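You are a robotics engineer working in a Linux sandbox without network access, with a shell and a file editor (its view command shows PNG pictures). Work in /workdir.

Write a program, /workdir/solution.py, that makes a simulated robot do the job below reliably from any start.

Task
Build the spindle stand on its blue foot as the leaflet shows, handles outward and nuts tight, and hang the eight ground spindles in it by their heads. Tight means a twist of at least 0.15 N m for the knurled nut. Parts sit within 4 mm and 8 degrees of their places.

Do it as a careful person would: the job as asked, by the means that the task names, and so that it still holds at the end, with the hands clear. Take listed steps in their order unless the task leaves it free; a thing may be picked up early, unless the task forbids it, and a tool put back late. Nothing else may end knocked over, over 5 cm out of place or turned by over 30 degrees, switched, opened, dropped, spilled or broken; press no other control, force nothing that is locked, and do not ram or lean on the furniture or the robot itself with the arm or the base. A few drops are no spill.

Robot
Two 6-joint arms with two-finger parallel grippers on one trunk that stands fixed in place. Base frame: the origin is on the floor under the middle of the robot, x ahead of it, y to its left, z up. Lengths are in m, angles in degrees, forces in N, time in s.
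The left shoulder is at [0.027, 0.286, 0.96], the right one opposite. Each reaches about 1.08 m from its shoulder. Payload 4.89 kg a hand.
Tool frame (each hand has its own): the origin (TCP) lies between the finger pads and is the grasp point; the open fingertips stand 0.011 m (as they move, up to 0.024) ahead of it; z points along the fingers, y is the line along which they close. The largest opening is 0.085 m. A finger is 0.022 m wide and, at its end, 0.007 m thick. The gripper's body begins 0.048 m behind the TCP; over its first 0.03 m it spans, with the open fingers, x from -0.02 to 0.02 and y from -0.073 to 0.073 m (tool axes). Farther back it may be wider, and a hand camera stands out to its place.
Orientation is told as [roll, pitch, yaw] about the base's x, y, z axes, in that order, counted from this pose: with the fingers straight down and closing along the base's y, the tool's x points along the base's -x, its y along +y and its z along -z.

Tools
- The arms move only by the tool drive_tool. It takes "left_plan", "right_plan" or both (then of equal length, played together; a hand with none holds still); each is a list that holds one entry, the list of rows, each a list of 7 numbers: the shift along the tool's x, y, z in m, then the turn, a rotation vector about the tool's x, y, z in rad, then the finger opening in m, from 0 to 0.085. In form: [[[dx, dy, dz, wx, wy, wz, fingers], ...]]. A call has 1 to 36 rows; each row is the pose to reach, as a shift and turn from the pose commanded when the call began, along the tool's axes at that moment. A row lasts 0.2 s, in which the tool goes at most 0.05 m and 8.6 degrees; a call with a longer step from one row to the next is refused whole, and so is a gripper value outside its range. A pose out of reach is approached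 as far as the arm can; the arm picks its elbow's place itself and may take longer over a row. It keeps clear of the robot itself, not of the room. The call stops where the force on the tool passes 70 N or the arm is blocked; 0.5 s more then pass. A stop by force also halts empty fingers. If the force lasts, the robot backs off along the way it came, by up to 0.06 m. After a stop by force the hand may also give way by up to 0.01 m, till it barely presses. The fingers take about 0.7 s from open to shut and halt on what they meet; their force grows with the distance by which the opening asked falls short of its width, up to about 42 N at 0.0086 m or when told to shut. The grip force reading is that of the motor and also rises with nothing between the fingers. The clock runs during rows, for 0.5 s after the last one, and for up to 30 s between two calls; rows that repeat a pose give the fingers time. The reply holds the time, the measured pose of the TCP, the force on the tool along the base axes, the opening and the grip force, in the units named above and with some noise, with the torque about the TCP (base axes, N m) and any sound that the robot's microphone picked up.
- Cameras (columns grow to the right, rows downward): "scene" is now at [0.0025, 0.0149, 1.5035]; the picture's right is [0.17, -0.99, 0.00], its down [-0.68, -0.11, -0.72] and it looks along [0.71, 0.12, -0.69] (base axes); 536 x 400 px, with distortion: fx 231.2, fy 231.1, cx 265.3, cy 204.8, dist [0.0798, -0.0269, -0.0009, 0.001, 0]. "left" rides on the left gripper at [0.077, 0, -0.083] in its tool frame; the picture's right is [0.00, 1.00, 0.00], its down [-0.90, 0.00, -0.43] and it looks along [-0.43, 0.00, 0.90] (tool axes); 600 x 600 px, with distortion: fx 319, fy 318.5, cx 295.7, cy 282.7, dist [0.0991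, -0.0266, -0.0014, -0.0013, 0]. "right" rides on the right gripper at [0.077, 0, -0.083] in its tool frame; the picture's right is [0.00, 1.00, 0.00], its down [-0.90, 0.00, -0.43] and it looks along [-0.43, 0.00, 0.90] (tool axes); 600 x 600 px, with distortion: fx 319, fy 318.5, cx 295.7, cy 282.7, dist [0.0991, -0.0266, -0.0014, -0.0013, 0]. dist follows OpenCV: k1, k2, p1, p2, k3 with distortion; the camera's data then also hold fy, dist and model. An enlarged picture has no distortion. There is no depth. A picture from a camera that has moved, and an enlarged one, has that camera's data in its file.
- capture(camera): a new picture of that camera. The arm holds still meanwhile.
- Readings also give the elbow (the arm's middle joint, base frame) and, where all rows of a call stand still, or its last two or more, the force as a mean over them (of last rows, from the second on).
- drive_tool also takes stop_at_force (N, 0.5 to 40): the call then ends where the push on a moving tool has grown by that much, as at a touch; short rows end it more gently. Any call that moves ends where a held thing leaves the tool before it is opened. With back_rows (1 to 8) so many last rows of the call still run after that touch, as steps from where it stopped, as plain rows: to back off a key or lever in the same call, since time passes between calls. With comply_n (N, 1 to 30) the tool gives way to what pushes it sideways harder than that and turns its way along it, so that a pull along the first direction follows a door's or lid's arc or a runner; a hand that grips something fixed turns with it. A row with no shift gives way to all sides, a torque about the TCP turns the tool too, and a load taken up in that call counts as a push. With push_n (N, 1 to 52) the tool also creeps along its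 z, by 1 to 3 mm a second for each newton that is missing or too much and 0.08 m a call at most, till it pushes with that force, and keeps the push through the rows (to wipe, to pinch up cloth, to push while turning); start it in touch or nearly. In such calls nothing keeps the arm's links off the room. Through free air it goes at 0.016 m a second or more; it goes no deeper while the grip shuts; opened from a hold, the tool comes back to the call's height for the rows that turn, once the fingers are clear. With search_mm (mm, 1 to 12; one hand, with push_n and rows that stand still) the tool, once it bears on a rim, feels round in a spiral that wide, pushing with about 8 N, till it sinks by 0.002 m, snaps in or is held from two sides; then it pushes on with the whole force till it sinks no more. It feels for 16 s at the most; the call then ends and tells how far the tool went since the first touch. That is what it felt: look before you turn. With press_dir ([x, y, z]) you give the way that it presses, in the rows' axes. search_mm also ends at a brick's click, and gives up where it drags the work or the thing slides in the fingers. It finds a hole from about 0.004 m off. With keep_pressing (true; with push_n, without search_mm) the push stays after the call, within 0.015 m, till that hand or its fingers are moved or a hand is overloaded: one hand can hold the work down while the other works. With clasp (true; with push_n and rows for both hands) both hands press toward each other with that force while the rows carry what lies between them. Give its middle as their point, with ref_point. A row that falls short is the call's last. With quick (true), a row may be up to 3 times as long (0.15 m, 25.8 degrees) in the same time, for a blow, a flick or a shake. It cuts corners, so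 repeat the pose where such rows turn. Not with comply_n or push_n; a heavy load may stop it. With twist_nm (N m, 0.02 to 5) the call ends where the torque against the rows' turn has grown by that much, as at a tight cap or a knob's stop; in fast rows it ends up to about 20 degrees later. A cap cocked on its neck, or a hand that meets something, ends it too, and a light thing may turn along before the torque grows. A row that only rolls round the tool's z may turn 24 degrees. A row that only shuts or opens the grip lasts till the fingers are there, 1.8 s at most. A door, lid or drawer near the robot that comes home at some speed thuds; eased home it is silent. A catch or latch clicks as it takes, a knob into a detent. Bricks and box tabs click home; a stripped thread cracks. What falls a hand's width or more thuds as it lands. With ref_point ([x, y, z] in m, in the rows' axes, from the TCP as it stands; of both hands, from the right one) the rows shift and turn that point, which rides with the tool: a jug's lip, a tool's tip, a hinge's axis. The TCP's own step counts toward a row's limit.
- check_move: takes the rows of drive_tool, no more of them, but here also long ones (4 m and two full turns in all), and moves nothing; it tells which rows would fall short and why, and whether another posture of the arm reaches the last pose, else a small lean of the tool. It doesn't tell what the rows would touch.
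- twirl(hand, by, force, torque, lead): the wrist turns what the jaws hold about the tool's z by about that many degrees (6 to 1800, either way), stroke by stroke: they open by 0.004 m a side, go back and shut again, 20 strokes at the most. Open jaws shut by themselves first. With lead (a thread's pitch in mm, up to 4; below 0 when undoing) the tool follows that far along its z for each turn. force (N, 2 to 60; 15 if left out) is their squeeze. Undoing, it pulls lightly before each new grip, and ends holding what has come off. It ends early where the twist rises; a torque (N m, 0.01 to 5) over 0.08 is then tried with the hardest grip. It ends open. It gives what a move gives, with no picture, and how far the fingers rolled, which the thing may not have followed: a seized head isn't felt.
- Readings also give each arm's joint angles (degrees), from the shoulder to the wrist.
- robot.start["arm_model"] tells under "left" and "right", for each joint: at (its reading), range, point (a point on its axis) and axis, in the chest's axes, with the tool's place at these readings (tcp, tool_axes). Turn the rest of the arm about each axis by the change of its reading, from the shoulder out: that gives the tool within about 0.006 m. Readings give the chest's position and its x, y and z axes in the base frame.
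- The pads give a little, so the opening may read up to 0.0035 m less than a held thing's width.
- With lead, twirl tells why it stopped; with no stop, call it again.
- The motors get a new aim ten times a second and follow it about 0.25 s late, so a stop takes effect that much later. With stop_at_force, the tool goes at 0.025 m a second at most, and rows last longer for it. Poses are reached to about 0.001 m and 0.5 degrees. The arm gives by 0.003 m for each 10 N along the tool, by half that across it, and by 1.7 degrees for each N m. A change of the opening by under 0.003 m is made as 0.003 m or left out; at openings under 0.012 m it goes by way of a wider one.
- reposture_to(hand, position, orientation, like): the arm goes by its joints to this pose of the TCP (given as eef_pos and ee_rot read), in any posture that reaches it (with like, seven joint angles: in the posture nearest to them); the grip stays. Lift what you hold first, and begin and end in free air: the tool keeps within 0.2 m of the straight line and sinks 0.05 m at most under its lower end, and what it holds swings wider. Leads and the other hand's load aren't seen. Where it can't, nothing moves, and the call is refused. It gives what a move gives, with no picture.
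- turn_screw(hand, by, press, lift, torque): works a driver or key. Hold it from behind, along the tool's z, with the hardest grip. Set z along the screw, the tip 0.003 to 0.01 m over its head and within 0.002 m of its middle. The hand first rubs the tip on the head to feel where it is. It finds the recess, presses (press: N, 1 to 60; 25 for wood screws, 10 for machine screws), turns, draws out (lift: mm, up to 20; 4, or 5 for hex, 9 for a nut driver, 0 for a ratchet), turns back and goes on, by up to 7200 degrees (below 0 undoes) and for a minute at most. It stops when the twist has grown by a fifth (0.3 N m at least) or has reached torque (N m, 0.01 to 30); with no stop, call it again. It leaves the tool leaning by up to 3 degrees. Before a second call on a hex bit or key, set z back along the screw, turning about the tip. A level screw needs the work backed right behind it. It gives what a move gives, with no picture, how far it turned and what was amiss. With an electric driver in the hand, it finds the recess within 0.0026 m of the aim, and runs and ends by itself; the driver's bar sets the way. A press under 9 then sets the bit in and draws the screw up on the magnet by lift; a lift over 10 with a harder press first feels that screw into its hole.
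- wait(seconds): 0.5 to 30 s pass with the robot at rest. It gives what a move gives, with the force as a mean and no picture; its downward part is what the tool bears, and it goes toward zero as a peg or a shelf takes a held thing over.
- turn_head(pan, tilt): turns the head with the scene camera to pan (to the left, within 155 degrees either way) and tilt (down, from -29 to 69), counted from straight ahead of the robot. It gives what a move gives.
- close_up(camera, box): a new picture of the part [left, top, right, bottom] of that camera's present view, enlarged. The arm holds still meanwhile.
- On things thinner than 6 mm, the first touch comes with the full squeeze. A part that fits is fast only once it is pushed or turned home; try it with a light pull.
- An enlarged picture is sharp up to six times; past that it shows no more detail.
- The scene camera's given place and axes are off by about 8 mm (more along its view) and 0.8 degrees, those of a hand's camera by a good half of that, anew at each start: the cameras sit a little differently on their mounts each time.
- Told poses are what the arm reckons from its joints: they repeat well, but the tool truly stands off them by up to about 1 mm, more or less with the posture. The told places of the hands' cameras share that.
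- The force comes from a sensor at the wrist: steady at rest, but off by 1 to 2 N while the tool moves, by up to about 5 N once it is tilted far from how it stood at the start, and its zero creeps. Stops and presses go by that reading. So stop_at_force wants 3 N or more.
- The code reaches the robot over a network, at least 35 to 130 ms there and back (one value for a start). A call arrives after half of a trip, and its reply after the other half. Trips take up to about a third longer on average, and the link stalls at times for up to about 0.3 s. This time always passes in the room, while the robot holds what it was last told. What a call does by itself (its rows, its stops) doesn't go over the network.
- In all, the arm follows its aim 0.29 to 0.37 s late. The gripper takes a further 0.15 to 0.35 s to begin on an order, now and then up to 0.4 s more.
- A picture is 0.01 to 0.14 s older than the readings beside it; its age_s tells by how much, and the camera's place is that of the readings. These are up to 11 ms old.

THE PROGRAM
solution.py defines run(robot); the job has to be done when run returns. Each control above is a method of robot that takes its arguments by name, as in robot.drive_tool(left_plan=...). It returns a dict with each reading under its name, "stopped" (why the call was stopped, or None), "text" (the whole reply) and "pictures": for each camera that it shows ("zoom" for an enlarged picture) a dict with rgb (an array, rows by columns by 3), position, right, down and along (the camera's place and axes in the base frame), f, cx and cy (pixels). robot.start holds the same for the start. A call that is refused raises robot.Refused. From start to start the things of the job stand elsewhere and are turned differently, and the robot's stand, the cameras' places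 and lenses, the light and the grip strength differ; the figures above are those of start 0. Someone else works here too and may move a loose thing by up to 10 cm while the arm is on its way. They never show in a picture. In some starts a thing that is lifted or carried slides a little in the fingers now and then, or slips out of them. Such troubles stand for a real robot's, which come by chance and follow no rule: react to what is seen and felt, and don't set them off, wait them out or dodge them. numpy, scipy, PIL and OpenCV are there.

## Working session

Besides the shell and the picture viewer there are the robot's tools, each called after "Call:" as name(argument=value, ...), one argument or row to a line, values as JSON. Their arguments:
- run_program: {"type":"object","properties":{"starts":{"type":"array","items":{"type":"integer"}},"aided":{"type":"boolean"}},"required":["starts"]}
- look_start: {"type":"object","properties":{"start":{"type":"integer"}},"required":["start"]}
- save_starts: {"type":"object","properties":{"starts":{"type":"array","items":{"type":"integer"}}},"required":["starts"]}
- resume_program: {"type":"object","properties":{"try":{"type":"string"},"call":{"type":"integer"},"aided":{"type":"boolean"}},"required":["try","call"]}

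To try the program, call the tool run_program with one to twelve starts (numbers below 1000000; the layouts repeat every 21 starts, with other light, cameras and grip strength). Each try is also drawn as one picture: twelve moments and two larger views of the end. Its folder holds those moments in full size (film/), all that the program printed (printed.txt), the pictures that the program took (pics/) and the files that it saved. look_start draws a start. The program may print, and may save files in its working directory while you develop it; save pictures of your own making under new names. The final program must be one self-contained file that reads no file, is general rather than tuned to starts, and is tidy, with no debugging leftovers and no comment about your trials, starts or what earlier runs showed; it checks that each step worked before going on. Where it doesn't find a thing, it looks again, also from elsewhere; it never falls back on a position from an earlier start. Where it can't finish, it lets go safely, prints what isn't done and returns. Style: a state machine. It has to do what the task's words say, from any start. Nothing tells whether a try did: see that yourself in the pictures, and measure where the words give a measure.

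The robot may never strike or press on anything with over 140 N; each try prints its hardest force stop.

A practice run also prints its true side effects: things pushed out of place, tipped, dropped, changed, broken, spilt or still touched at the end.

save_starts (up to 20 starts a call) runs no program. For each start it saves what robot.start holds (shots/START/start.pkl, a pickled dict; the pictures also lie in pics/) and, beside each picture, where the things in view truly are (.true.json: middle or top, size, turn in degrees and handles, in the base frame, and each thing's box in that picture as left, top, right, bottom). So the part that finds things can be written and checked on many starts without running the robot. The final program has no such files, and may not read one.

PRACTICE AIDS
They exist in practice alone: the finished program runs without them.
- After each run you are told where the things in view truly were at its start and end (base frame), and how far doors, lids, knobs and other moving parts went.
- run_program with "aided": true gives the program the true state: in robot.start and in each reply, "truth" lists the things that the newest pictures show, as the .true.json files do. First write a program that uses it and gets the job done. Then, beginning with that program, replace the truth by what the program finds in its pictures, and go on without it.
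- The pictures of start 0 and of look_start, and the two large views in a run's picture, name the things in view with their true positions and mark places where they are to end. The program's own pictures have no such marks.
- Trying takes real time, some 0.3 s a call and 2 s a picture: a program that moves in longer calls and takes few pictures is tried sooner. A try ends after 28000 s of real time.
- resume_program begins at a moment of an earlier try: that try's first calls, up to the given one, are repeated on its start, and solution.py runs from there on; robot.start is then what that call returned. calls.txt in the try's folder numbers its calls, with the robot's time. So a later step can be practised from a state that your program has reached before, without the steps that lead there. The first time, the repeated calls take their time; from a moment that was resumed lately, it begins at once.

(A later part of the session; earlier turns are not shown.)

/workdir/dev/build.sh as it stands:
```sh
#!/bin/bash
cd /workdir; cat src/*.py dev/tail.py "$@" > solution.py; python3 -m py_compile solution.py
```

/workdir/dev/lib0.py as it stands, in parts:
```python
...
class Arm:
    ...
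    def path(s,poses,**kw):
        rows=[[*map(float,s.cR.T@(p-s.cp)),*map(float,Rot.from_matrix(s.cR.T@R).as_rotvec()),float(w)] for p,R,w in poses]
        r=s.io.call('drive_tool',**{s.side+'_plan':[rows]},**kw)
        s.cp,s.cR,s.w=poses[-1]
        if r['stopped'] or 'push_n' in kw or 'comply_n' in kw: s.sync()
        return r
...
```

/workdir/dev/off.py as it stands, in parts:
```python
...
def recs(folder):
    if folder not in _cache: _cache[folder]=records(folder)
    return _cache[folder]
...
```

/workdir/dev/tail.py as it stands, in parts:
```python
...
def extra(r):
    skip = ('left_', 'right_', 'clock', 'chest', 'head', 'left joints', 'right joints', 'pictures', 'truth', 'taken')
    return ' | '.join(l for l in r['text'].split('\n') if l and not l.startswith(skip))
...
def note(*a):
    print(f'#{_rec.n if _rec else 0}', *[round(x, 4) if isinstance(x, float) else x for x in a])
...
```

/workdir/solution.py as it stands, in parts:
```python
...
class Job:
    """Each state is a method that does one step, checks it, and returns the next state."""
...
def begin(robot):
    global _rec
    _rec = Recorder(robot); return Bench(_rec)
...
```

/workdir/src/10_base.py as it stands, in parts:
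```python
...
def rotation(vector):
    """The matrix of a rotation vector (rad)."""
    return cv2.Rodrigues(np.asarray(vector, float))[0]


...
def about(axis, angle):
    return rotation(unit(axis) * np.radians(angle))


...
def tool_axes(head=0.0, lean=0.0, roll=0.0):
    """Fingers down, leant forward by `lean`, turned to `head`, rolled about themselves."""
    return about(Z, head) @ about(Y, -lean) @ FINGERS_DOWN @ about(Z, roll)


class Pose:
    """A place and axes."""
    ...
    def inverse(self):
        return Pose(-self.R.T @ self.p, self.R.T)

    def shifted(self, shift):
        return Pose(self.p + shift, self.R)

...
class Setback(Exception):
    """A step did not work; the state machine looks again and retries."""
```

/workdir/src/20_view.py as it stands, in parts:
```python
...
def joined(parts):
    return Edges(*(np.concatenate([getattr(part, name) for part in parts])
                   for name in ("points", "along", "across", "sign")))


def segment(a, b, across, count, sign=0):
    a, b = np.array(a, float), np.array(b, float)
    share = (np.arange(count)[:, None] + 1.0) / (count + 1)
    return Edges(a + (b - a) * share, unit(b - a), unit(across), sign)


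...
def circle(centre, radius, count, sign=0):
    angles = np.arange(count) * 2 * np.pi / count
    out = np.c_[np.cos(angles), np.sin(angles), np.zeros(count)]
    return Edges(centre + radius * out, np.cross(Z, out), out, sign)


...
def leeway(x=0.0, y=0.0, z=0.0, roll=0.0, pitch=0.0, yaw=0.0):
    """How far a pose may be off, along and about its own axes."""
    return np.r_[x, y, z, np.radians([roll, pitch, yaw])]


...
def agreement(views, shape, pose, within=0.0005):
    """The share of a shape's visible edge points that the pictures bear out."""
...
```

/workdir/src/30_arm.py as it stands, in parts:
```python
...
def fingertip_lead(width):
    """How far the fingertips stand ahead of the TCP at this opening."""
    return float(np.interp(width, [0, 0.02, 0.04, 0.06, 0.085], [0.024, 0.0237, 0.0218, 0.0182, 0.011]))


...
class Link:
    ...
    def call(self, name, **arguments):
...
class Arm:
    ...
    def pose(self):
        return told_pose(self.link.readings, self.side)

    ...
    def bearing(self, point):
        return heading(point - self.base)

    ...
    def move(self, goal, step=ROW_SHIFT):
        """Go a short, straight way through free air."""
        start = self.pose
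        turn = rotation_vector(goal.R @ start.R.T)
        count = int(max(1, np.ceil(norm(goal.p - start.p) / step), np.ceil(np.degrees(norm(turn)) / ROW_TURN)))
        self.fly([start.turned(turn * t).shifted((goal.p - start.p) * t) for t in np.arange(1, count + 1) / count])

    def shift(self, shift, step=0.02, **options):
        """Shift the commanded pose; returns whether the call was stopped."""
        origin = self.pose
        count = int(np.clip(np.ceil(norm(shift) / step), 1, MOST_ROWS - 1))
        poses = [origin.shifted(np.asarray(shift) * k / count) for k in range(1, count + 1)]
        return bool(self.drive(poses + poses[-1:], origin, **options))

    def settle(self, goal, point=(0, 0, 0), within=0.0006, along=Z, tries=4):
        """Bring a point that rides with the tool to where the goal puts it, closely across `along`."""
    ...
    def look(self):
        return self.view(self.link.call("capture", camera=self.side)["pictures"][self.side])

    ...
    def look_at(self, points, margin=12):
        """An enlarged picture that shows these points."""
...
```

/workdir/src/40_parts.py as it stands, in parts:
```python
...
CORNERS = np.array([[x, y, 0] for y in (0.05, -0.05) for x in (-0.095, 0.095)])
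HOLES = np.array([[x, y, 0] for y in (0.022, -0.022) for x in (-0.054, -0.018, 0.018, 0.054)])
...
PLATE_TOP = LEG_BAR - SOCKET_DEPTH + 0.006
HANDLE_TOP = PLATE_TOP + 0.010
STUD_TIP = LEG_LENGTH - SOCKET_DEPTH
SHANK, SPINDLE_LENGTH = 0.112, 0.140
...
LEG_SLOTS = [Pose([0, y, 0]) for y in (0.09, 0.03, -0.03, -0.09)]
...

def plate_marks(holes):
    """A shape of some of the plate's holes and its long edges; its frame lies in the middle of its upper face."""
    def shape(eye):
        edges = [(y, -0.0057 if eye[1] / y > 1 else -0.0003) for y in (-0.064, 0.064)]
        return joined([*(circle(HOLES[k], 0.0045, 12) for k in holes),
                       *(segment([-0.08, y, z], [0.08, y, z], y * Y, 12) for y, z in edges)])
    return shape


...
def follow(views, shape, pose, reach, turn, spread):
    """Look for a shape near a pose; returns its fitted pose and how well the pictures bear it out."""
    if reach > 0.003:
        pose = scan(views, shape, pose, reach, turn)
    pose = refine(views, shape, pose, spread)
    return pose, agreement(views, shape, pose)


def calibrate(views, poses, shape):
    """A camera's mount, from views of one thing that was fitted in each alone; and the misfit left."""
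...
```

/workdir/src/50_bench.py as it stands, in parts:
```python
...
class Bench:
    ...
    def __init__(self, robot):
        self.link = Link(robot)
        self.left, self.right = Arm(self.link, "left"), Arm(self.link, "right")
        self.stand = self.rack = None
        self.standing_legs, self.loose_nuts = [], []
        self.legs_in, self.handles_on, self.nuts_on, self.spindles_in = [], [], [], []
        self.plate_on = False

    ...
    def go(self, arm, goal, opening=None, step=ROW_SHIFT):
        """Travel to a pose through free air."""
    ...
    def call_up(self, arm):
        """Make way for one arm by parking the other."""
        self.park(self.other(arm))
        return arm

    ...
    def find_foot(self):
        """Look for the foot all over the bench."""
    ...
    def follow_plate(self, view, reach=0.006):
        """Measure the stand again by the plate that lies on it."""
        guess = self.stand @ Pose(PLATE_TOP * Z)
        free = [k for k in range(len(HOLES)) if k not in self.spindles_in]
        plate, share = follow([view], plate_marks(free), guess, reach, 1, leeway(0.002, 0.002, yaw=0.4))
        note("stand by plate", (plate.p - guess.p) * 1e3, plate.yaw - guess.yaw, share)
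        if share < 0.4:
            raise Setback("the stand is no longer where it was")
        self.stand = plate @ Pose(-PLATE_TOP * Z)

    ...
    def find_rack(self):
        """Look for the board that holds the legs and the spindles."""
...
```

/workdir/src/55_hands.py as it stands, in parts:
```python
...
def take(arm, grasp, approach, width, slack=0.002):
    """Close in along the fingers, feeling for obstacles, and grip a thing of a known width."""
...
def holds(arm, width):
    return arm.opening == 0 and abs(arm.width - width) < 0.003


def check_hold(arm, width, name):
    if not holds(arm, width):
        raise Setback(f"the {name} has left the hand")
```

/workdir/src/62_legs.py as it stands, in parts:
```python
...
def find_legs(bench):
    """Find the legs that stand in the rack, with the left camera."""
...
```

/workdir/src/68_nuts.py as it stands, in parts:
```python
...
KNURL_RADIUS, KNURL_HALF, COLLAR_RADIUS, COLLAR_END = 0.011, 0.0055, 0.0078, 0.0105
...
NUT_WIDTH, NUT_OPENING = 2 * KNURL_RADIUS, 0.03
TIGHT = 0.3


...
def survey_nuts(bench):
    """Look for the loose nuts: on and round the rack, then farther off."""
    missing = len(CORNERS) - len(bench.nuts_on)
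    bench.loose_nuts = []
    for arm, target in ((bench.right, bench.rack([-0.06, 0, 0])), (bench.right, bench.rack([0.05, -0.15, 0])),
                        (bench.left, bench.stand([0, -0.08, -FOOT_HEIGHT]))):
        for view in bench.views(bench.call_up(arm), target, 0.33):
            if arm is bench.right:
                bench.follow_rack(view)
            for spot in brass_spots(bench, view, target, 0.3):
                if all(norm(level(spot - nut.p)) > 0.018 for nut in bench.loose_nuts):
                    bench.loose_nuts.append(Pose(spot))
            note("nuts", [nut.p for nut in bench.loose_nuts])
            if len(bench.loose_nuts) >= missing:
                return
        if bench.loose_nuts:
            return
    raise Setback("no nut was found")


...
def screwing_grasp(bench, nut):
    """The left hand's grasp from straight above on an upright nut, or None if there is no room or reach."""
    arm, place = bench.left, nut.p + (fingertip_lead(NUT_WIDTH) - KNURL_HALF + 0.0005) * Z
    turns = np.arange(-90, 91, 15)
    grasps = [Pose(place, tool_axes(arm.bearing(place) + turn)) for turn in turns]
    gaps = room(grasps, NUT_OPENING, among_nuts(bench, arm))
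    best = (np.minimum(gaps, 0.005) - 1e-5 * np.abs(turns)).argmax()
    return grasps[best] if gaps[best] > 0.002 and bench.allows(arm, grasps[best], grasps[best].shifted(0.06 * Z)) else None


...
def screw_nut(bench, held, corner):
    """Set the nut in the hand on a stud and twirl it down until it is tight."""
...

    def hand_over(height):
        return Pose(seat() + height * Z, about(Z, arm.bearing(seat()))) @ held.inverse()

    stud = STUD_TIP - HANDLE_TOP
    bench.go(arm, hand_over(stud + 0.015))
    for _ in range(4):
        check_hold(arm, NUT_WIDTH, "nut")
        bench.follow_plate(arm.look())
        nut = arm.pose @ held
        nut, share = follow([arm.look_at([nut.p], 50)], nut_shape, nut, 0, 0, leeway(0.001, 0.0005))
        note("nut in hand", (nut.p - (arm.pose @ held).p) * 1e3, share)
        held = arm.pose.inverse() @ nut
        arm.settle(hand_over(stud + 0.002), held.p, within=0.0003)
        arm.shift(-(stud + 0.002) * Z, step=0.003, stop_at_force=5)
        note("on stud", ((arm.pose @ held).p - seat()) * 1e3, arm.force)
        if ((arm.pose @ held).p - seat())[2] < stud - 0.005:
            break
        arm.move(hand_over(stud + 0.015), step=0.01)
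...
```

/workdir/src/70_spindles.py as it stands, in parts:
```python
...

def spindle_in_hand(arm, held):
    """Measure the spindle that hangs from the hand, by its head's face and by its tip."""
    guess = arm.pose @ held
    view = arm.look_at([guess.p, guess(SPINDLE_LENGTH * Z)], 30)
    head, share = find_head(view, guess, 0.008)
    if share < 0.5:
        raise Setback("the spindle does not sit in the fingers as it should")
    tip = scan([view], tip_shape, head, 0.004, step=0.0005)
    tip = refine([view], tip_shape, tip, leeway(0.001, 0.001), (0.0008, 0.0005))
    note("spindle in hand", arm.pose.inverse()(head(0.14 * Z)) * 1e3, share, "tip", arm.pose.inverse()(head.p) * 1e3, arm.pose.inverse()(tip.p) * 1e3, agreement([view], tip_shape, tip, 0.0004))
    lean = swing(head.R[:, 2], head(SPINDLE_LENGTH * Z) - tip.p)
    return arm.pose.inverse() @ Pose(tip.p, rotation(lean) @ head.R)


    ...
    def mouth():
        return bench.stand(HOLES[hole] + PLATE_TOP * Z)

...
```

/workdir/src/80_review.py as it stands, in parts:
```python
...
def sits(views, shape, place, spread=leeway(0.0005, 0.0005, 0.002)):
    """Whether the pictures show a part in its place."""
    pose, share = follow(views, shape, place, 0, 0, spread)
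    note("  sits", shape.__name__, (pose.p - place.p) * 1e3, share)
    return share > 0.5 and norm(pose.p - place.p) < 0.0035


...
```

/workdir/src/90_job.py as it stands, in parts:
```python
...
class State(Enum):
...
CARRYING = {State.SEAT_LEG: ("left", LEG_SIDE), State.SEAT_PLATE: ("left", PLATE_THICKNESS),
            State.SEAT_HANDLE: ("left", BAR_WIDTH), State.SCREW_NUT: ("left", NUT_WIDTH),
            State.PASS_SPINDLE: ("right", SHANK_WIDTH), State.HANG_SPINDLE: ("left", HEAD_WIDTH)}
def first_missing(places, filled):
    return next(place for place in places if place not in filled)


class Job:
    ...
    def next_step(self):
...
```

```bash
cd /workdir; cat src/80_review.py src/90_job.py dev/tail.py dev/off.py dev/all.py; nproc; free -g
```

```text
# ---------------------------------------------------------------- looking over the stand

HANDLE_ENDS = (1, -1)


def stand_in(bench, view):
    """The stand's pose as a picture shows it, by its plate or by its foot; or None."""
    middle = bench.stand(PLATE_TOP * Z)
    plate, score = find_flat([view], is_yellow, [(0.0, 0.0, 0.085, 0.064)], middle, 0.2, 0.004, np.arange(-180, 0, 3), 0.012)
    if score > 0.5:
        plate = scan([view], plate_marks(range(len(HOLES))), plate, 0.027, 3)
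        plate, share = follow([view], plate_marks(range(len(HOLES))), plate, 0, 0, leeway(0.002, 0.002, yaw=1))
        note("stand by yellow", score, plate.p, plate.yaw, share)
        if share > 0.3:
            return plate @ Pose(-PLATE_TOP * Z)
    foot = None if bench.plate_on else bench.foot_in(view, bench.stand.p, 0.3)
    return foot and Pose(at_height(foot.p, bench.stand.p[2]), about(Z, foot.yaw))


def locate_stand(bench, arm):
    """Find the stand again, wherever it has got to; returns a picture of it."""
    for view in bench.views(arm, bench.stand(0.06 * Z), 0.33):
        stand = stand_in(bench, view)
        if stand is not None:
            bench.stand = Pose(stand.p, about(Z, bench.stand.yaw + wrap(stand.yaw - bench.stand.yaw, 180)))
            return view
    raise Setback("the stand was not found")


def sits(views, shape, place, spread=leeway(0.0005, 0.0005, 0.002)):
    """Whether the pictures show a part in its place."""
    pose, share = follow(views, shape, place, 0, 0, spread)
    note("  sits", shape.__name__, (pose.p - place.p) * 1e3, share)
    return share > 0.5 and norm(pose.p - place.p) < 0.0035


def review_stand(bench, arm):
    """Take stock of the parts that are in their places."""
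    view = locate_stand(bench, arm)
    plate = bench.stand @ Pose(PLATE_TOP * Z)
    if not bench.handles_on:
        bench.plate_on = sits([view], plate_shape, plate)
    if not bench.plate_on:
        views = [view, bench.view(arm, bench.stand(0.06 * Z), 0.3, lean=40)]
        bench.legs_in = [k for k, corner in enumerate(CORNERS)
                         if sits(views, leg_shape, bench.stand @ Pose(corner - SOCKET_DEPTH * Z))]
        return
    bench.legs_in, bench.handles_on, bench.spindles_in = list(range(len(CORNERS))), [], []
    for end in HANDLE_ENDS:
        bench.visit(arm, plate([0.06 * end, 0, 0]), 0.22)
        view = arm.look_at(plate([[x * end, y, 0.01] for x in (0, 0.135) for y in (-0.065, 0.065)]))
        here = follow([view], plate_marks(range(len(HOLES))), plate, 0.005, 0, leeway(0.002, 0.002))[0]
        here = here @ Pose(-PLATE_TOP * Z)
        if sits([view], handle_shape, handle_place(here, end)):
            bench.handles_on.append(end)
        for k in np.nonzero(CORNERS[:, 0] * end > 0)[0]:
            if not sits([view], nut_shape, here @ Pose(CORNERS[k] + (HANDLE_TOP + COLLAR_END) * Z)) and k in bench.nuts_on:
                bench.nuts_on.remove(k)
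        bench.spindles_in += [k for k in np.nonzero(HOLES[:, 0] * end > 0)[0]
                              if sits([view], head_face, here @ Pose(HOLES[k] + (PLATE_TOP - SHANK) * Z))]
    note("review", bench.legs_in, bench.plate_on, bench.handles_on, bench.nuts_on, bench.spindles_in)


# ---------------------------------------------------------------- the state machine

MOST_SETBACKS = 5


class State(Enum):
    SURVEY = auto()
    PLACE_FOOT = auto()
    CALIBRATE_RIGHT = auto()
    FETCH_LEG = auto()
    SEAT_LEG = auto()
    FETCH_PLATE = auto()
    SEAT_PLATE = auto()
    FETCH_HANDLE = auto()
    SEAT_HANDLE = auto()
    FIND_NUT = auto()
    TURN_NUT = auto()
    FETCH_NUT = auto()
    SCREW_NUT = auto()
    FETCH_SPINDLE = auto()
    PASS_SPINDLE = auto()
    HANG_SPINDLE = auto()
    RECOVER = auto()
    INSPECT = auto()
    GIVE_UP = auto()
    FINISH = auto()
    END = auto()


# The states that begin with a part in a hand: which hand, and how wide the part is there.
CARRYING = {State.SEAT_LEG: ("left", LEG_SIDE), State.SEAT_PLATE: ("left", PLATE_THICKNESS),
            State.SEAT_HANDLE: ("left", BAR_WIDTH), State.SCREW_NUT: ("left", NUT_WIDTH),
            State.PASS_SPINDLE: ("right", SHANK_WIDTH), State.HANG_SPINDLE: ("left", HEAD_WIDTH)}


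def first_missing(places, filled):
    return next(place for place in places if place not in filled)


class Job:
    """Each state is a method that does one step, checks it, and returns the next state."""

    def __init__(self, bench):
        self.bench = bench
        self.state = self.failed = State.SURVEY
        self.setbacks = self.turnings = 0
        self.least_lacking = np.inf
        self.foot_placed = self.right_calibrated = False
        self.held = self.nut = self.nut_near = None

    def run(self):
        while self.state is not State.END:
            checkpoint(self)
            try:
                self.state = getattr(self, self.state.name.lower())()
            except Setback as setback:
                print(f"{self.state.name}: {setback}")
                self.state = self.after_setback()

    def after_setback(self):
        if self.state in (State.GIVE_UP, State.FINISH):
            return State.END
        if self.state is not State.RECOVER:
            self.failed = self.state
        self.setbacks += 1
        return State.RECOVER if self.setbacks <= MOST_SETBACKS else State.GIVE_UP

    def left_to_do(self):
        """The steps in the leaflet's order, each with its first state and how many parts it still lacks."""
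        bench = self.bench
        return [(State.PLACE_FOOT, "foot", int(not self.foot_placed)),
                (State.FETCH_LEG, "leg", len(CORNERS) - len(bench.legs_in)),
                (State.FETCH_PLATE, "plate", int(not bench.plate_on)),
                (State.FETCH_HANDLE, "handle", len(HANDLE_ENDS) - len(bench.handles_on)),
                (State.FIND_NUT, "nut", len(CORNERS) - len(bench.nuts_on)),
                (State.FETCH_SPINDLE, "spindle", len(HOLES) - len(bench.spindles_in))]

    def next_step(self):
        steps = [(state, count) for state, _, count in self.left_to_do() if count]
        lacking = sum(count for _, count in steps)
        if lacking < self.least_lacking:
            self.least_lacking, self.setbacks = lacking, 0
        if self.foot_placed and not self.right_calibrated:
            return State.CALIBRATE_RIGHT
        return steps[0][0] if steps else State.INSPECT

    # -- getting ready

    def survey(self):
        bench = self.bench
        bench.call_up(bench.left)
        bench.find_foot()
        bench.stand = bench.calibrate(bench.left)
        bench.call_up(bench.right)
        bench.find_rack()
        bench.standing_legs = [bench.rack @ slot for slot in LEG_SLOTS]
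        return self.next_step()

    def place_foot(self):
        bench = self.bench
        bench.call_up(bench.left)
        measure_foot(bench)
        pivot, goal = place_for_foot(bench, [bench.view(bench.left, bench.stand(-FOOT_HEIGHT * Z) - 0.03 * X, 0.45)])
        for _ in range(4):
            if norm(bench.stand.p - goal.p) < 0.012 and abs(wrap(bench.stand.yaw - goal.yaw)) < 6:
                self.foot_placed = True
                return self.next_step()
            slide_foot(bench, pivot, goal)
            measure_foot(bench)
        raise Setback("the foot would not go to its place")

    def calibrate_right(self):
        self.bench.calibrate(self.bench.call_up(self.bench.right))
        self.right_calibrated = True
        return self.next_step()

    # -- the leaflet's steps

    def fetch_leg(self):
        bench = self.bench
        bench.call_up(bench.left)
        find_legs(bench)
        self.held = fetch_leg(bench)
        return State.SEAT_LEG

    def seat_leg(self):
        corner = first_missing(range(len(CORNERS)), self.bench.legs_in)
        seat_leg(self.bench, self.held, corner)
        self.bench.legs_in.append(corner)
        return self.next_step()

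    def fetch_plate(self):
        self.bench.call_up(self.bench.left)
        self.held = fetch_plate(self.bench)
        return State.SEAT_PLATE

    def seat_plate(self):
        seat_plate(self.bench, self.held)
        self.bench.plate_on = True
        return self.next_step()

    def fetch_handle(self):
        self.bench.call_up(self.bench.left)
        self.held = fetch_handle(self.bench)
        return State.SEAT_HANDLE

    def seat_handle(self):
        end = first_missing(HANDLE_ENDS, self.bench.handles_on)
        seat_handle(self.bench, self.held, end)
        self.bench.handles_on.append(end)
        return self.next_step()

    def find_nut(self):
        bench = self.bench
        if self.nut_near is None:
            survey_nuts(bench)
            bench.loose_nuts.sort(key=lambda nut: nut.p[1])
            self.nut_near = bench.loose_nuts.pop().p
        near, self.nut_near = self.nut_near, None
        self.nut = measure_nut(bench, bench.call_up(bench.right), near)
        upright = standing_flat(bench, bench.right, self.nut)
        if upright is None or screwing_grasp(bench, upright) is None:
            return State.TURN_NUT
        self.nut = upright
        return State.FETCH_NUT

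    def turn_nut(self):
        self.turnings += 1
        if self.turnings > 4:
            self.turnings = 0
            raise Setback("the nut would not stand upright")
        self.nut_near = turn_nut(self.bench, self.bench.right, self.nut)
        return State.FIND_NUT

    def fetch_nut(self):
        self.turnings = 0
        self.bench.call_up(self.bench.left)
        self.held = fetch_nut(self.bench, self.nut)
        return State.SCREW_NUT

    def screw_nut(self):
        corner = first_missing(range(len(CORNERS)), self.bench.nuts_on)
        screw_nut(self.bench, self.held, corner)
        self.bench.nuts_on.append(corner)
        return self.next_step()

    def fetch_spindle(self):
        bench = self.bench
        bench.go(bench.left, Pose(bench.stand([-0.02, -0.05, 0.3]), tool_axes()))
        self.held = fetch_spindle(bench, find_spindle(bench))
        return State.PASS_SPINDLE

    def pass_spindle(self):
        self.held = pass_spindle(self.bench, self.held)
        return State.HANG_SPINDLE

    def hang_spindle(self):
        hole = first_missing(range(len(HOLES)), self.bench.spindles_in)
        hang_spindle(self.bench, self.held, hole)
        self.bench.spindles_in.append(hole)
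        return self.next_step()

    # -- checks, setbacks and the end

    def inspect(self):
        """Look the finished stand over."""
        review_stand(self.bench, self.bench.call_up(self.bench.left))
        if self.next_step() is not State.INSPECT:
            raise Setback("a part is not in its place")
        return State.FINISH

    def recover(self):
        """Get the hands clear, look at the stand again, and go on from what is found."""
        bench = self.bench
        side, width = CARRYING.get(self.failed, (None, 0.0))
        carrier = getattr(bench, side) if side and holds(getattr(bench, side), width) else None
        for arm in (bench.left, bench.right):
            bench.clear(arm, keep_hold=arm is carrier)
        if self.failed is State.SURVEY:
            return State.SURVEY
        if not self.right_calibrated:
            bench.call_up(bench.left)
            measure_foot(bench)
            return State.PLACE_FOOT
        if carrier is None:
            review_stand(bench, bench.call_up(bench.left))
            return self.next_step()
        if carrier is bench.left:
            bench.stand_aside(carrier)
            locate_stand(bench, bench.right)
            bench.park(bench.right)
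        return self.failed

    def give_up(self):
        print("Not done:", ", ".join(f"{count} x {name}" for _, name, count in self.left_to_do() if count) or "the last check")
        for arm in (self.bench.left, self.bench.right):
            self.bench.put_down(arm)
        return State.FINISH

    def finish(self):
        for arm in (self.bench.left, self.bench.right):
            self.bench.clear(arm)
            self.bench.park(arm)
        return State.END


def run(robot):
    Job(Bench(robot)).run()

# ======== development only
import pickle, os, time as _time
np.set_printoptions(precision=4, suppress=True, linewidth=200)
class Recorder:
    def __init__(s, robot):
        s._r = robot; s.start = robot.start; s.Refused = robot.Refused; s.n = 0; s.log = []
        s._save('start', {}, robot.start)
    def _save(s, name, kw, r):
        r = dict(r); pics = {}
        for k, p in r.get('pictures', {}).items():
            p = dict(p); f = f'i{s.n:04d}_{k}.png'; cv2.imwrite(f, p['rgb'][:, :, ::-1]); p['rgb'] = f; pics[k] = p
        r['pictures'] = pics
        with open('rec.pkl', 'ab') as f: pickle.dump((s.n, name, kw, r), f)
    def __getattr__(s, name):
        def f(**kw):
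            try: r = getattr(s._r, name)(**kw)
            except s.Refused as e:
                with open('rec.pkl', 'ab') as g: pickle.dump((s.n, 'refused', kw, {'text': str(e)}), g)
                raise
            s.n += 1; s._save(name, kw, r)
            x = extra(r)
            if x and name not in ('close_up', 'twirl') and (not x.startswith('stopped in row') or '|' in x): print(f'   [{s.n} {name}]', x[:400])
            return r
        return f
def extra(r):
    skip = ('left_', 'right_', 'clock', 'chest', 'head', 'left joints', 'right joints', 'pictures', 'truth', 'taken')
    return ' | '.join(l for l in r['text'].split('\n') if l and not l.startswith(skip))
def info(a, tag=''):
    l = a.link.readings; d = a.side
    print(f"{tag:12s}#{a.link.robot.n} t={l['clock']} p={l[d+'_eef_pos']} r={l[d+'_ee_rot']} F={l[d+'_force']} T={l[d+'_wrist_torque']} w={l[d+'_width']} g={l[d+'_gripper_force']}", 'STOP' if l['stopped'] else '')
def truth(link, name):
    return [(t['centre'], t['yaw'], t['tilt']) for t in link.readings.get('truth') or [] if name in t['name']]
def records(folder):
    out = []
    with open(f'/workdir/runs/{folder}/rec.pkl', 'rb') as f:
        while True:
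            try: out.append(pickle.load(f))
            except EOFError: return out
def with_pics(folder, r):
    r = dict(r); r['pictures'] = {k: dict(p, rgb=cv2.imread(f'/workdir/runs/{folder}/' + p['rgb'])[:, :, ::-1].copy()) for k, p in r['pictures'].items()}
    return r
class Resumed:
    def __init__(s, robot, folder):
        s._r = robot; s.now = robot.start; s.start = with_pics(folder, records(folder)[0][3]); s.Refused = robot.Refused
    def __getattr__(s, n): return getattr(s._r, n)
def resumed(robot, folder, n):
    r = Resumed(robot, folder); rec = Recorder(r); rec.n = n; link = Link(rec); link.readings.update(r.now)
    return link
_rec = None
def note(*a):
    print(f'#{_rec.n if _rec else 0}', *[round(x, 4) if isinstance(x, float) else x for x in a])
def begin(robot):
    global _rec
    _rec = Recorder(robot); return Bench(_rec)
def save(bench, name):
    d = {k: v for k, v in vars(bench).items() if k not in ('link', 'left', 'right')}
    enc = lambda v: ('P', v.p, v.R) if isinstance(v, Pose) else [enc(x) for x in v] if isinstance(v, list) else v
    d = {k: enc(v) for k, v in d.items()}
    pickle.dump((_rec.n, d, [(a.mount, a.gains, a.opening, a.top) for a in (bench.left, bench.right)]), open(f'state_{name}.pkl', 'wb'))
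    print('SAVED', name, _rec.n)
def restore(robot, folder, name):
    global _rec
    n, d, arms = pickle.load(open(f'/workdir/runs/{folder}/state_{name}.pkl', 'rb'))
    r = Resumed(robot, folder); _rec = Recorder(r); _rec.n = n; b = Bench(_rec); b.link.readings.update(r.now)
    dec = lambda v: Pose(v[1], v[2]) if isinstance(v, tuple) and len(v) == 3 and isinstance(v[0], str) else [dec(x) for x in v] if isinstance(v, list) else v
    for k, v in d.items():
        if k != 'top': setattr(b, k, dec(v))
    for a, s in zip((b.left, b.right), arms): a.mount, a.gains, a.opening, a.top = (*s, 0.74)[:4]
    return b
def _enc(v): return ('P', v.p, v.R) if isinstance(v, Pose) else ('S', v.name) if isinstance(v, State) else [_enc(x) for x in v] if isinstance(v, list) else v
def _dec(v):
    if isinstance(v, tuple) and len(v) and isinstance(v[0], str): return Pose(v[1], v[2]) if v[0] == 'P' else State[v[1]]
    return [_dec(x) for x in v] if isinstance(v, list) else v
_t0 = _time.time()
def checkpoint(job):
    b = job.bench
    d = dict(job={k: _enc(v) for k, v in vars(job).items() if k != 'bench'},
             bench={k: _enc(v) for k, v in vars(b).items() if k not in ('link', 'left', 'right')},
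             arms=[(a.mount, a.gains, a.opening, a.top) for a in (b.left, b.right)])
    with open('states.pkl', 'ab') as f: pickle.dump((_rec.n, d), f)
    print(f"== #{_rec.n} {job.state.name} t={b.link.readings['clock']:.0f} real={_time.time()-_t0:.0f} cpu={_time.process_time():.0f}", flush=True)
def states(folder):
    out = []
    with open(f'/workdir/runs/{folder}/states.pkl', 'rb') as f:
        while True:
            try: out.append(pickle.load(f))
            except EOFError: return out
def load_state(job, folder, n):
    d = [d for k, d in states(folder) if k <= n][-1]; b = job.bench
    for k, v in d['job'].items(): setattr(job, k, _dec(v))
    for k, v in d['bench'].items(): setattr(b, k, _dec(v))
    for a, s in zip((b.left, b.right), d['arms']): a.mount, a.gains, a.opening, a.top = s
def resume_job(robot, folder, n):
    global _rec
    r = Resumed(robot, folder); _rec = Recorder(r); _rec.n = n; b = Bench(_rec); b.link.readings.update(r.now)
    job = Job(b); load_state(job, folder, n); return job
"""offline helpers: exec the sources, load recorded views"""
import glob,sys,time
exec(''.join(open(f).read() for f in sorted(glob.glob('/workdir/src/*.py')))+open('/workdir/dev/tail.py').read())
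_cache={}
def recs(folder):
    if folder not in _cache: _cache[folder]=records(folder)
    return _cache[folder]
def view(folder,n,mount=np.zeros(6),side=None):
    acc={}
    for k,name,kw,r in recs(folder):
        acc.update(r)
        if k==n and r.get('pictures'):
            side=side or kw.get('camera'); r=with_pics(folder,acc)
            pic=r['pictures'].get('zoom') or r['pictures'][side]
            if side=='scene': v=View(pic)
            else:
                tool=Pose(r[side+'_eef_pos'],Rotation.from_euler('xyz',r[side+'_ee_rot'],degrees=True).as_matrix()@FINGERS_DOWN)
                v=View(pic,mount,1.0,tool,r[side+'_width'])
            v.reply=r; return v
def oldview(f,mount=np.zeros(6),side='left'):
    pic,r,_=pickle.load(open(f'/workdir/runs/{f}.pkl','rb'))
    tool=Pose(r[side+'_eef_pos'],Rotation.from_euler('xyz',r[side+'_ee_rot'],degrees=True).as_matrix()@FINGERS_DOWN)
    return View(pic,mount,1.0,tool,r[side+'_width'])
def draw(v,items=(),k=1,mask=False,gain=1.3,label=None):
    im=np.clip(v.image*gain,0,255).astype(np.uint8)
    if mask: im[cv2.morphologyEx(v.clear,cv2.MORPH_GRADIENT,np.ones((2,2),np.uint8))>0]=(0,255,255)
    im=cv2.resize(im,None,fx=k,fy=k,interpolation=cv2.INTER_CUBIC)
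    for j,it in enumerate(items):
        P=seen_from(v,it[0],it[1]).placed(it[1]).points if isinstance(it,tuple) else np.reshape(it,(-1,3))
        for u in np.clip(v.project(P),-1e3,1e4): cv2.circle(im,(int(round(((u[0]+.5)*k-.5)*16)),int(round(((u[1]+.5)*k-.5)*16))),16,[(255,0,0),(0,255,0),(255,0,255)][j%3],-1,cv2.LINE_AA,4)
    im=np.ascontiguousarray(im[::-1,::-1])
    if label: cv2.putText(im,str(label),(4,16),0,0.5,(255,255,255),1)
    return im
def show(ims,nc=3,S=None):
    S=S or max(max(i.shape[:2]) for i in ims); a=[]
    for im in ims:
        if im.ndim==2: im=np.dstack([im]*3)
        im=np.clip(im,0,255).astype(np.uint8); k=S/max(im.shape[:2])
        if k!=1: im=cv2.resize(im,None,fx=k,fy=k,interpolation=cv2.INTER_AREA if k<1 else cv2.INTER_CUBIC)
        c=np.zeros((S,S,3),np.uint8); c[:im.shape[0],:im.shape[1]]=im[:S,:S]; a.append(c)
    while len(a)%nc: a.append(np.zeros((S,S,3),np.uint8))
    cv2.imwrite('/workdir/pics/m.png',np.vstack([np.hstack(a[i:i+nc]) for i in range(0,len(a),nc)])[:,:,::-1])
M0=np.r_[np.array([-2.8112,3.3612,-6.7835])/1000,np.radians([0.3903,0.1759,0.4389])]
def crop(v,items,point,half=30,k=6,gain=1.5):
    im=draw(v,items,k=k,gain=gain); u=v.project(point); x,y=(im.shape[1]-u[0]*k,im.shape[0]-u[1]*k)
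    return im[max(0,int(y-half*k)):int(y+half*k),max(0,int(x-half*k)):int(x+half*k)]
def run(robot):
    Job(begin(robot)).run()
2
               total        used        free      shared  buff/cache   available
Mem:               3           0           3           0           0           3
Swap:              0           0           0
```

```bash
cd /workdir; python3 - <<'E'
import re
def sub(f,a,b,n=1):
    s=open(f).read(); assert s.count(a)>=1,(f,a); assert n!=1 or s.count(a)==1,(f,a,s.count(a)); open(f,'w').write(s.replace(a,b))
# survey order
sub('src/90_job.py','''        bench.find_foot()
        bench.stand = bench.calibrate(bench.left)
        bench.call_up(bench.right)
        bench.find_rack()
        bench.standing_legs = [bench.rack @ slot for slot in LEG_SLOTS]
''','''        bench.find_foot()
        bench.call_up(bench.right)
        bench.find_rack()
        bench.standing_legs = [bench.rack @ slot for slot in LEG_SLOTS]
        bench.stand = bench.calibrate(bench.call_up(bench.left))
''')
sub('src/90_job.py','''        find_legs(bench)
        self.held''','''        if not self.legs_found:
            find_legs(bench)
            self.legs_found = True
        self.held''')
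sub('src/90_job.py','self.foot_placed = self.right_calibrated = False','self.foot_placed = self.right_calibrated = self.legs_found = False')
sub('src/90_job.py','''        bench = self.bench
        side, width = CARRYING''','''        bench, self.legs_found = self.bench, False
        side, width = CARRYING''')
# plate marks with heads
sub('src/40_parts.py','''def plate_marks(holes):
    """A shape of some of the plate's holes and its long edges; its frame lies in the middle of its upper face."""
    def shape(eye):
        edges = [(y, -0.0057 if eye[1] / y > 1 else -0.0003) for y in (-0.064, 0.064)]
        return joined([*(circle(HOLES[k], 0.0045, 12) for k in holes),
                       *(segment([-0.08, y, z], [0.08, y, z], y * Y, 12) for y, z in edges)])
    return shape
''','''def hole_shape(eye):
    return circle(np.zeros(3), 0.0045, 24)


def plate_marks(filled):
    """A shape of the plate's long edges and its holes, with spindle heads over the filled ones.

    Its frame lies in the middle of the plate's upper face.
    """
    def shape(eye):
        edges = [(y, -0.0057 if eye[1] / y > 1 else -0.0003) for y in (-0.064, 0.064)]
        return joined([*(circle(hole + (k in filled) * (SPINDLE_LENGTH - SHANK) * Z, 0.0045, 12) for k, hole in enumerate(HOLES)),
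                       *(segment([-0.08, y, z], [0.08, y, z], y * Y, 12) for y, z in edges)])
    return shape
''')
sub('src/50_bench.py','''        free = [k for k in range(len(HOLES)) if k not in self.spindles_in]
        plate, share = follow([view], plate_marks(free), guess''','''        plate, share = follow([view], plate_marks(self.spindles_in), guess''')
sub('src/80_review.py','plate_marks(range(len(HOLES)))','plate_marks(bench.spindles_in)',0)
sub('src/80_review.py','''    bench.legs_in, bench.handles_on, bench.spindles_in = list(range(len(CORNERS))), [], []
''','''    bench.legs_in, bench.handles_on, spindles = list(range(len(CORNERS))), [], []
''')
sub('src/80_review.py','''        bench.spindles_in += [k for k in np.nonzero(HOLES[:, 0] * end > 0)[0]
                              if sits([view], head_face, here @ Pose(HOLES[k] + (PLATE_TOP - SHANK) * Z))]
''','''        spindles += [k for k in np.nonzero(HOLES[:, 0] * end > 0)[0]
                     if sits([view], head_face, here @ Pose(HOLES[k] + (PLATE_TOP - SHANK) * Z))]
    bench.spindles_in = spindles
''')
sub('src/70_spindles.py','''def spindle_in_hand(arm, held):
    """Measure the spindle that hangs from the hand, by its head's face and by its tip."""
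    guess = arm.pose @ held
    view = arm.look_at([guess.p, guess(SPINDLE_LENGTH * Z)], 30)
    head, share''','''def hanging_spindle(view, guess):
    """Measure the spindle that hangs from the hand, by its head's face and by its tip."""
    head, share''')
sub('src/70_spindles.py','''    note("spindle in hand", arm.pose.inverse()(head(0.14 * Z)) * 1e3, share, "tip", arm.pose.inverse()(head.p) * 1e3, arm.pose.inverse()(tip.p) * 1e3, agreement([view], tip_shape, tip, 0.0004))
''','''    note("spindle in hand", (head.p - guess.p) * 1e3, share, "tip", (tip.p - head.p) * 1e3, agreement([view], tip_shape, tip, 0.0004))
''')
sub('src/70_spindles.py','''    return arm.pose.inverse() @ Pose(tip.p, rotation(lean) @ head.R)
''','''    return Pose(tip.p, rotation(lean) @ head.R)
''')
sub('src/70_spindles.py','''        bench.follow_plate(arm.look())
        held = spindle_in_hand(arm, held)
''','''        spindle = arm.pose @ held
        view = arm.look_at([spindle.p, spindle(SPINDLE_LENGTH * Z), mouth()], 30)
        seen, share = follow([view], hole_shape, Pose(mouth()), 0.006, 0, leeway(0.002, 0.002))
        note("hole", (seen.p - mouth()) * 1e3, share)
        if share < 0.6:
            raise Setback("the stand is no longer where it was")
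        bench.stand = bench.stand.shifted(seen.p - mouth())
        held = arm.pose.inverse() @ hanging_spindle(view, spindle)
''')
# nuts: split
s=open('src/68_nuts.py').read()
i=s.index('def screw_nut(')
s=s[:i]+'''def nut_seat(stand, corner):
    """The pose of a nut that is screwed home."""
    return stand @ Pose(CORNERS[corner] + (HANDLE_TOP + COLLAR_END) * Z)


def nut_on_stud(view, seat):
    """How high over its seat a picture shows a nut on the stud, or None."""
    fits = [follow([view], nut_shape, seat.shifted(height * Z), 0, 0, leeway(0.0005, 0.0005, 0.002))
            for height in np.arange(0, 0.0121, 0.003)]
    nut, share = max(fits, key=lambda fit: fit[1])
    note("nut on stud", (nut.p - seat.p) * 1e3, share)
    return nut.p[2] - seat.p[2] if share > 0.6 else None


def set_nut(bench, held, corner):
    """Lower the nut in the hand onto a stud, and keep hold of it."""
    arm = bench.left

    def seat():
        return nut_seat(bench.stand, corner).p

    def hand_over(height):
        return Pose(seat() + height * Z, about(Z, arm.bearing(seat()))) @ held.inverse()

    stud = STUD_TIP - HANDLE_TOP
    bench.go(arm, hand_over(stud + 0.015))
    for _ in range(4):
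        check_hold(arm, NUT_WIDTH, "nut")
        bench.follow_plate(arm.look())
        nut = arm.pose @ held
        nut, share = follow([arm.look_at([nut.p], 50)], nut_shape, nut, 0, 0, leeway(0.001, 0.0005))
        note("nut in hand", (nut.p - (arm.pose @ held).p) * 1e3, share)
        held = arm.pose.inverse() @ nut
        arm.settle(hand_over(stud + 0.002), held.p, within=0.0003)
        arm.shift(-(stud + 0.002) * Z, step=0.003, stop_at_force=5)
        note("on stud", ((arm.pose @ held).p - seat()) * 1e3, arm.force)
        if ((arm.pose @ held).p - seat())[2] < stud - 0.005:
            return
        arm.move(hand_over(stud + 0.015), step=0.01)
    raise Setback("the nut would not go over the stud")


def regrip_nut(bench, corner):
    """Take hold of a nut that is on its stud already."""
    arm, seat = bench.left, nut_seat(bench.stand, corner)
    grasp = Pose(seat.p + NUT_UNDER_TOOL * Z, tool_axes(arm.bearing(seat.p)))
    bench.go(arm, grasp.shifted(0.04 * Z), NUT_OPENING)
    bench.follow_plate(arm.look())
    moved = nut_seat(bench.stand, corner)
    height = nut_on_stud(arm.look_at([moved.p], 50), moved)
    if height is None:
        raise Setback("there is no nut on the stud")
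    take(arm, grasp.shifted(moved.p - seat.p + height * Z), 0.025, NUT_WIDTH)


def tighten_nut(bench, corner):
    """Twirl a nut down its stud until it is tight."""
    arm, seat = bench.left, nut_seat(bench.stand, corner)
    if not holds(arm, NUT_WIDTH):
        regrip_nut(bench, corner)
    for _ in range(8):
        reply = bench.link.call("twirl", hand="left", by=1800, force=15, torque=TIGHT, lead=1)
        note("twirled", reply["fingers rolled"], reply["stopped"], (arm.pose.p - seat.p) * 1e3)
        if reply["stopped"]:
            break
    arm.opening = arm.width
    height = nut_on_stud(arm.look_at([seat.p], 50), nut_seat(bench.stand, corner))
    arm.shift(0.04 * Z)
    if not reply["stopped"] or height is None or height > 0.0025:
        raise Setback("the nut is not tight")
'''
s=s.replace('''TIGHT = 0.3
''','''NUT_UNDER_TOOL = fingertip_lead(NUT_WIDTH) - KNURL_HALF + 0.0005
TIGHT = 0.3
''').replace("nut.p + (fingertip_lead(NUT_WIDTH) - KNURL_HALF + 0.0005) * Z","nut.p + NUT_UNDER_TOOL * Z")
s=s.replace("missing = len(CORNERS) - len(bench.nuts_on)","missing = len(CORNERS) - len(bench.nuts_on)")
open('src/68_nuts.py','w').write(s)
sub('src/50_bench.py','''        self.legs_in, self.handles_on, self.nuts_on, self.spindles_in = [], [], [], []
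''','''        self.legs_in, self.handles_on, self.nuts_on, self.nuts_tight, self.spindles_in = [], [], [], [], []
''')
sub('src/90_job.py','''    SCREW_NUT = auto()
''','''    SET_NUT = auto()
    TIGHTEN_NUT = auto()
''')
sub('src/90_job.py','State.SCREW_NUT','State.SET_NUT',0)
sub('src/90_job.py','''    def screw_nut(self):
        corner = first_missing(range(len(CORNERS)), self.bench.nuts_on)
        screw_nut(self.bench, self.held, corner)
        self.bench.nuts_on.append(corner)
        return self.next_step()
''','''    def set_nut(self):
        corner = first_missing(range(len(CORNERS)), self.bench.nuts_on)
        set_nut(self.bench, self.held, corner)
        self.bench.nuts_on.append(corner)
        return State.TIGHTEN_NUT

    def tighten_nut(self):
        corner = first_missing(self.bench.nuts_on[::-1], self.bench.nuts_tight)
        tighten_nut(self.bench, corner)
        self.bench.nuts_tight.append(corner)
        return self.next_step()
''')
sub('src/90_job.py','''                (State.FIND_NUT, "nut", len(CORNERS) - len(bench.nuts_on)),
''','''                (State.TIGHTEN_NUT, "tightening", len(bench.nuts_on) - len(bench.nuts_tight)),
                (State.FIND_NUT, "nut", len(CORNERS) - len(bench.nuts_on)),
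''')
sub('src/80_review.py','''        for k in np.nonzero(CORNERS[:, 0] * end > 0)[0]:
            if not sits([view], nut_shape, here @ Pose(CORNERS[k] + (HANDLE_TOP + COLLAR_END) * Z)) and k in bench.nuts_on:
                bench.nuts_on.remove(k)
''','''        heights.update({k: nut_on_stud(view, nut_seat(here, k)) for k in np.nonzero(CORNERS[:, 0] * end > 0)[0]})
''')
sub('src/80_review.py','''bench.handles_on, spindles = list(range(len(CORNERS))), [], []
''','''bench.handles_on, spindles, heights = list(range(len(CORNERS))), [], [], {}
''')
sub('src/80_review.py','''    bench.spindles_in = spindles
''','''    bench.spindles_in = spindles
    bench.nuts_on = [k for k, height in heights.items() if height is not None]
    bench.nuts_tight = [k for k in bench.nuts_on if k in bench.nuts_tight and heights[k] < 0.003]
''')
E
grep -n "twirl" runs/019_start0/printed.txt | head; grep -n "^==" runs/019_start0/printed.txt | head -70; python3 - <<'E'
import sys; sys.path.insert(0,'/workdir/dev')
from off import *
for k,name,kw,r in recs('019_start0'):
    if name=='twirl': print(k,extra(r)[:400], r['stopped'])
E
```

```text
93:#218 twirled 2167.0 the twist at the wrist rose to the torque asked for [-0.7426  1.3273 -0.2053]
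111:#248 twirled 2141.0 the twist at the wrist rose to the torque asked for [-0.1496  0.7147  0.1116]
134:#284 twirled 2192.0 the twist at the wrist rose to the torque asked for [0.8922 1.748  0.    ]
164:#332 twirled 2167.0 the twist at the wrist rose to the torque asked for [-2.6873  1.9875 -1.6979]
1:== #0 SURVEY t=0 real=0 cpu=0
4:== #18 PLACE_FOOT t=42 real=45 cpu=7
6:== #34 CALIBRATE_RIGHT t=76 real=82 cpu=9
8:== #47 FETCH_LEG t=110 real=116 cpu=15
11:== #56 SEAT_LEG t=131 real=138 cpu=16
16:== #67 FETCH_LEG t=148 real=163 cpu=17
19:== #75 SEAT_LEG t=164 real=181 cpu=18
24:== #86 FETCH_LEG t=181 real=205 cpu=18
27:== #94 SEAT_LEG t=196 real=222 cpu=19
32:== #103 FETCH_LEG t=211 real=246 cpu=19
35:== #112 SEAT_LEG t=227 real=265 cpu=20
40:== #123 FETCH_PLATE t=244 real=290 cpu=21
47:== #133 SEAT_PLATE t=265 real=315 cpu=21
53:== #146 FETCH_HANDLE t=288 real=355 cpu=22
62:== #160 SEAT_HANDLE t=313 real=384 cpu=24
67:== #168 FETCH_HANDLE t=326 real=402 cpu=24
72:== #179 SEAT_HANDLE t=346 real=424 cpu=25
77:== #189 FIND_NUT t=362 real=452 cpu=25
87:== #199 FETCH_NUT t=385 real=475 cpu=26
89:== #207 SCREW_NUT t=404 real=496 cpu=26
95:== #220 FIND_NUT t=578 real=855 cpu=26
105:== #229 FETCH_NUT t=597 real=873 cpu=27
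107:== #237 SCREW_NUT t=616 real=892 cpu=27
113:== #250 FIND_NUT t=791 real=1253 cpu=27
123:== #259 FETCH_NUT t=811 real=1271 cpu=28
125:== #269 SCREW_NUT t=832 real=1291 cpu=28
128:== #271 RECOVER t=836 real=1297 cpu=28
130:== #276 SCREW_NUT t=850 real=1315 cpu=28
136:== #286 FIND_NUT t=1021 real=1622 cpu=29
146:== #295 TURN_NUT t=1040 real=1638 cpu=29
150:== #306 FIND_NUT t=1069 real=1673 cpu=34
158:== #312 FETCH_NUT t=1084 real=1686 cpu=35
160:== #321 SCREW_NUT t=1104 real=1704 cpu=35
166:== #334 FETCH_SPINDLE t=1279 real=2006 cpu=35
169:== #346 PASS_SPINDLE t=1298 real=2023 cpu=35
172:== #356 HANG_SPINDLE t=1314 real=2041 cpu=35
175:== #357 RECOVER t=1316 real=2043 cpu=35
178:== #360 RECOVER t=1321 real=2049 cpu=35
181:== #362 RECOVER t=1325 real=2053 cpu=35
184:== #364 RECOVER t=1328 real=2057 cpu=35
186:== #369 HANG_SPINDLE t=1343 real=2074 cpu=36
192:== #380 FETCH_SPINDLE t=1359 real=2100 cpu=36
195:== #389 PASS_SPINDLE t=1375 real=2116 cpu=36
198:== #400 HANG_SPINDLE t=1392 real=2138 cpu=36
201:== #401 RECOVER t=1394 real=2141 cpu=36
204:== #404 RECOVER t=1399 real=2147 cpu=36
207:== #406 RECOVER t=1403 real=2151 cpu=36
210:== #408 RECOVER t=1406 real=2155 cpu=36
212:== #413 HANG_SPINDLE t=1421 real=2173 cpu=36
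218:== #425 FETCH_SPINDLE t=1439 real=2208 cpu=37
221:== #435 PASS_SPINDLE t=1455 real=2223 cpu=37
224:== #444 HANG_SPINDLE t=1471 real=2240 cpu=37
227:== #445 RECOVER t=1473 real=2242 cpu=37
230:== #448 RECOVER t=1478 real=2247 cpu=37
233:== #450 RECOVER t=1481 real=2250 cpu=37
235:== #455 HANG_SPINDLE t=1495 real=2266 cpu=37
241:== #465 FETCH_SPINDLE t=1511 real=2298 cpu=37
244:== #474 PASS_SPINDLE t=1526 real=2312 cpu=37
247:== #483 HANG_SPINDLE t=1542 real=2331 cpu=38
250:== #484 RECOVER t=1544 real=2333 cpu=38
253:== #487 RECOVER t=1549 real=2339 cpu=38
256:== #489 RECOVER t=1552 real=2343 cpu=38
259:== #491 RECOVER t=1556 real=2346 cpu=38
261:== #496 HANG_SPINDLE t=1570 real=2365 cpu=38
267:== #508 FETCH_SPINDLE t=1589 real=2402 cpu=38
270:== #518 PASS_SPINDLE t=1605 real=2417 cpu=38
273:== #528 HANG_SPINDLE t=1622 real=2436 cpu=38
276:== #529 RECOVER t=1624 real=2439 cpu=38
279:== #532 RECOVER t=1629 real=2443 cpu=38
282:== #534 RECOVER t=1632 real=2447 cpu=38
216 fingers rolled: 1040.0 | strokes: 7 None
217 fingers rolled: 900.0 | strokes: 6 None
218 fingers rolled: 227.0 | strokes: 4 | stopped: the twist at the wrist rose to the torque asked for the twist at the wrist rose to the torque asked for
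246 fingers rolled: 1040.0 | strokes: 7 None
247 fingers rolled: 900.0 | strokes: 6 None
248 fingers rolled: 201.0 | strokes: 4 | stopped: the twist at the wrist rose to the torque asked for the twist at the wrist rose to the torque asked for
282 fingers rolled: 1040.0 | strokes: 7 None
283 fingers rolled: 900.0 | strokes: 6 None
284 fingers rolled: 252.0 | strokes: 4 | stopped: the twist at the wrist rose to the torque asked for the twist at the wrist rose to the torque asked for
330 fingers rolled: 1040.0 | strokes: 7 None
331 fingers rolled: 900.0 | strokes: 6 None
332 fingers rolled: 227.0 | strokes: 4 | stopped: the twist at the wrist rose to the torque asked for the twist at the wrist rose to the torque asked for
```

```bash
cd /workdir; cat > dev/e7.py <<'E'
def run(robot):
    job = Job(begin(robot))
    job.fetch_plate = lambda: State.END
    job.run()
E
dev/build.sh dev/e7.py; python3 -m pyflakes solution.py 2>&1 | head -20
```

```text
python3.13: No module named pyflakes
```

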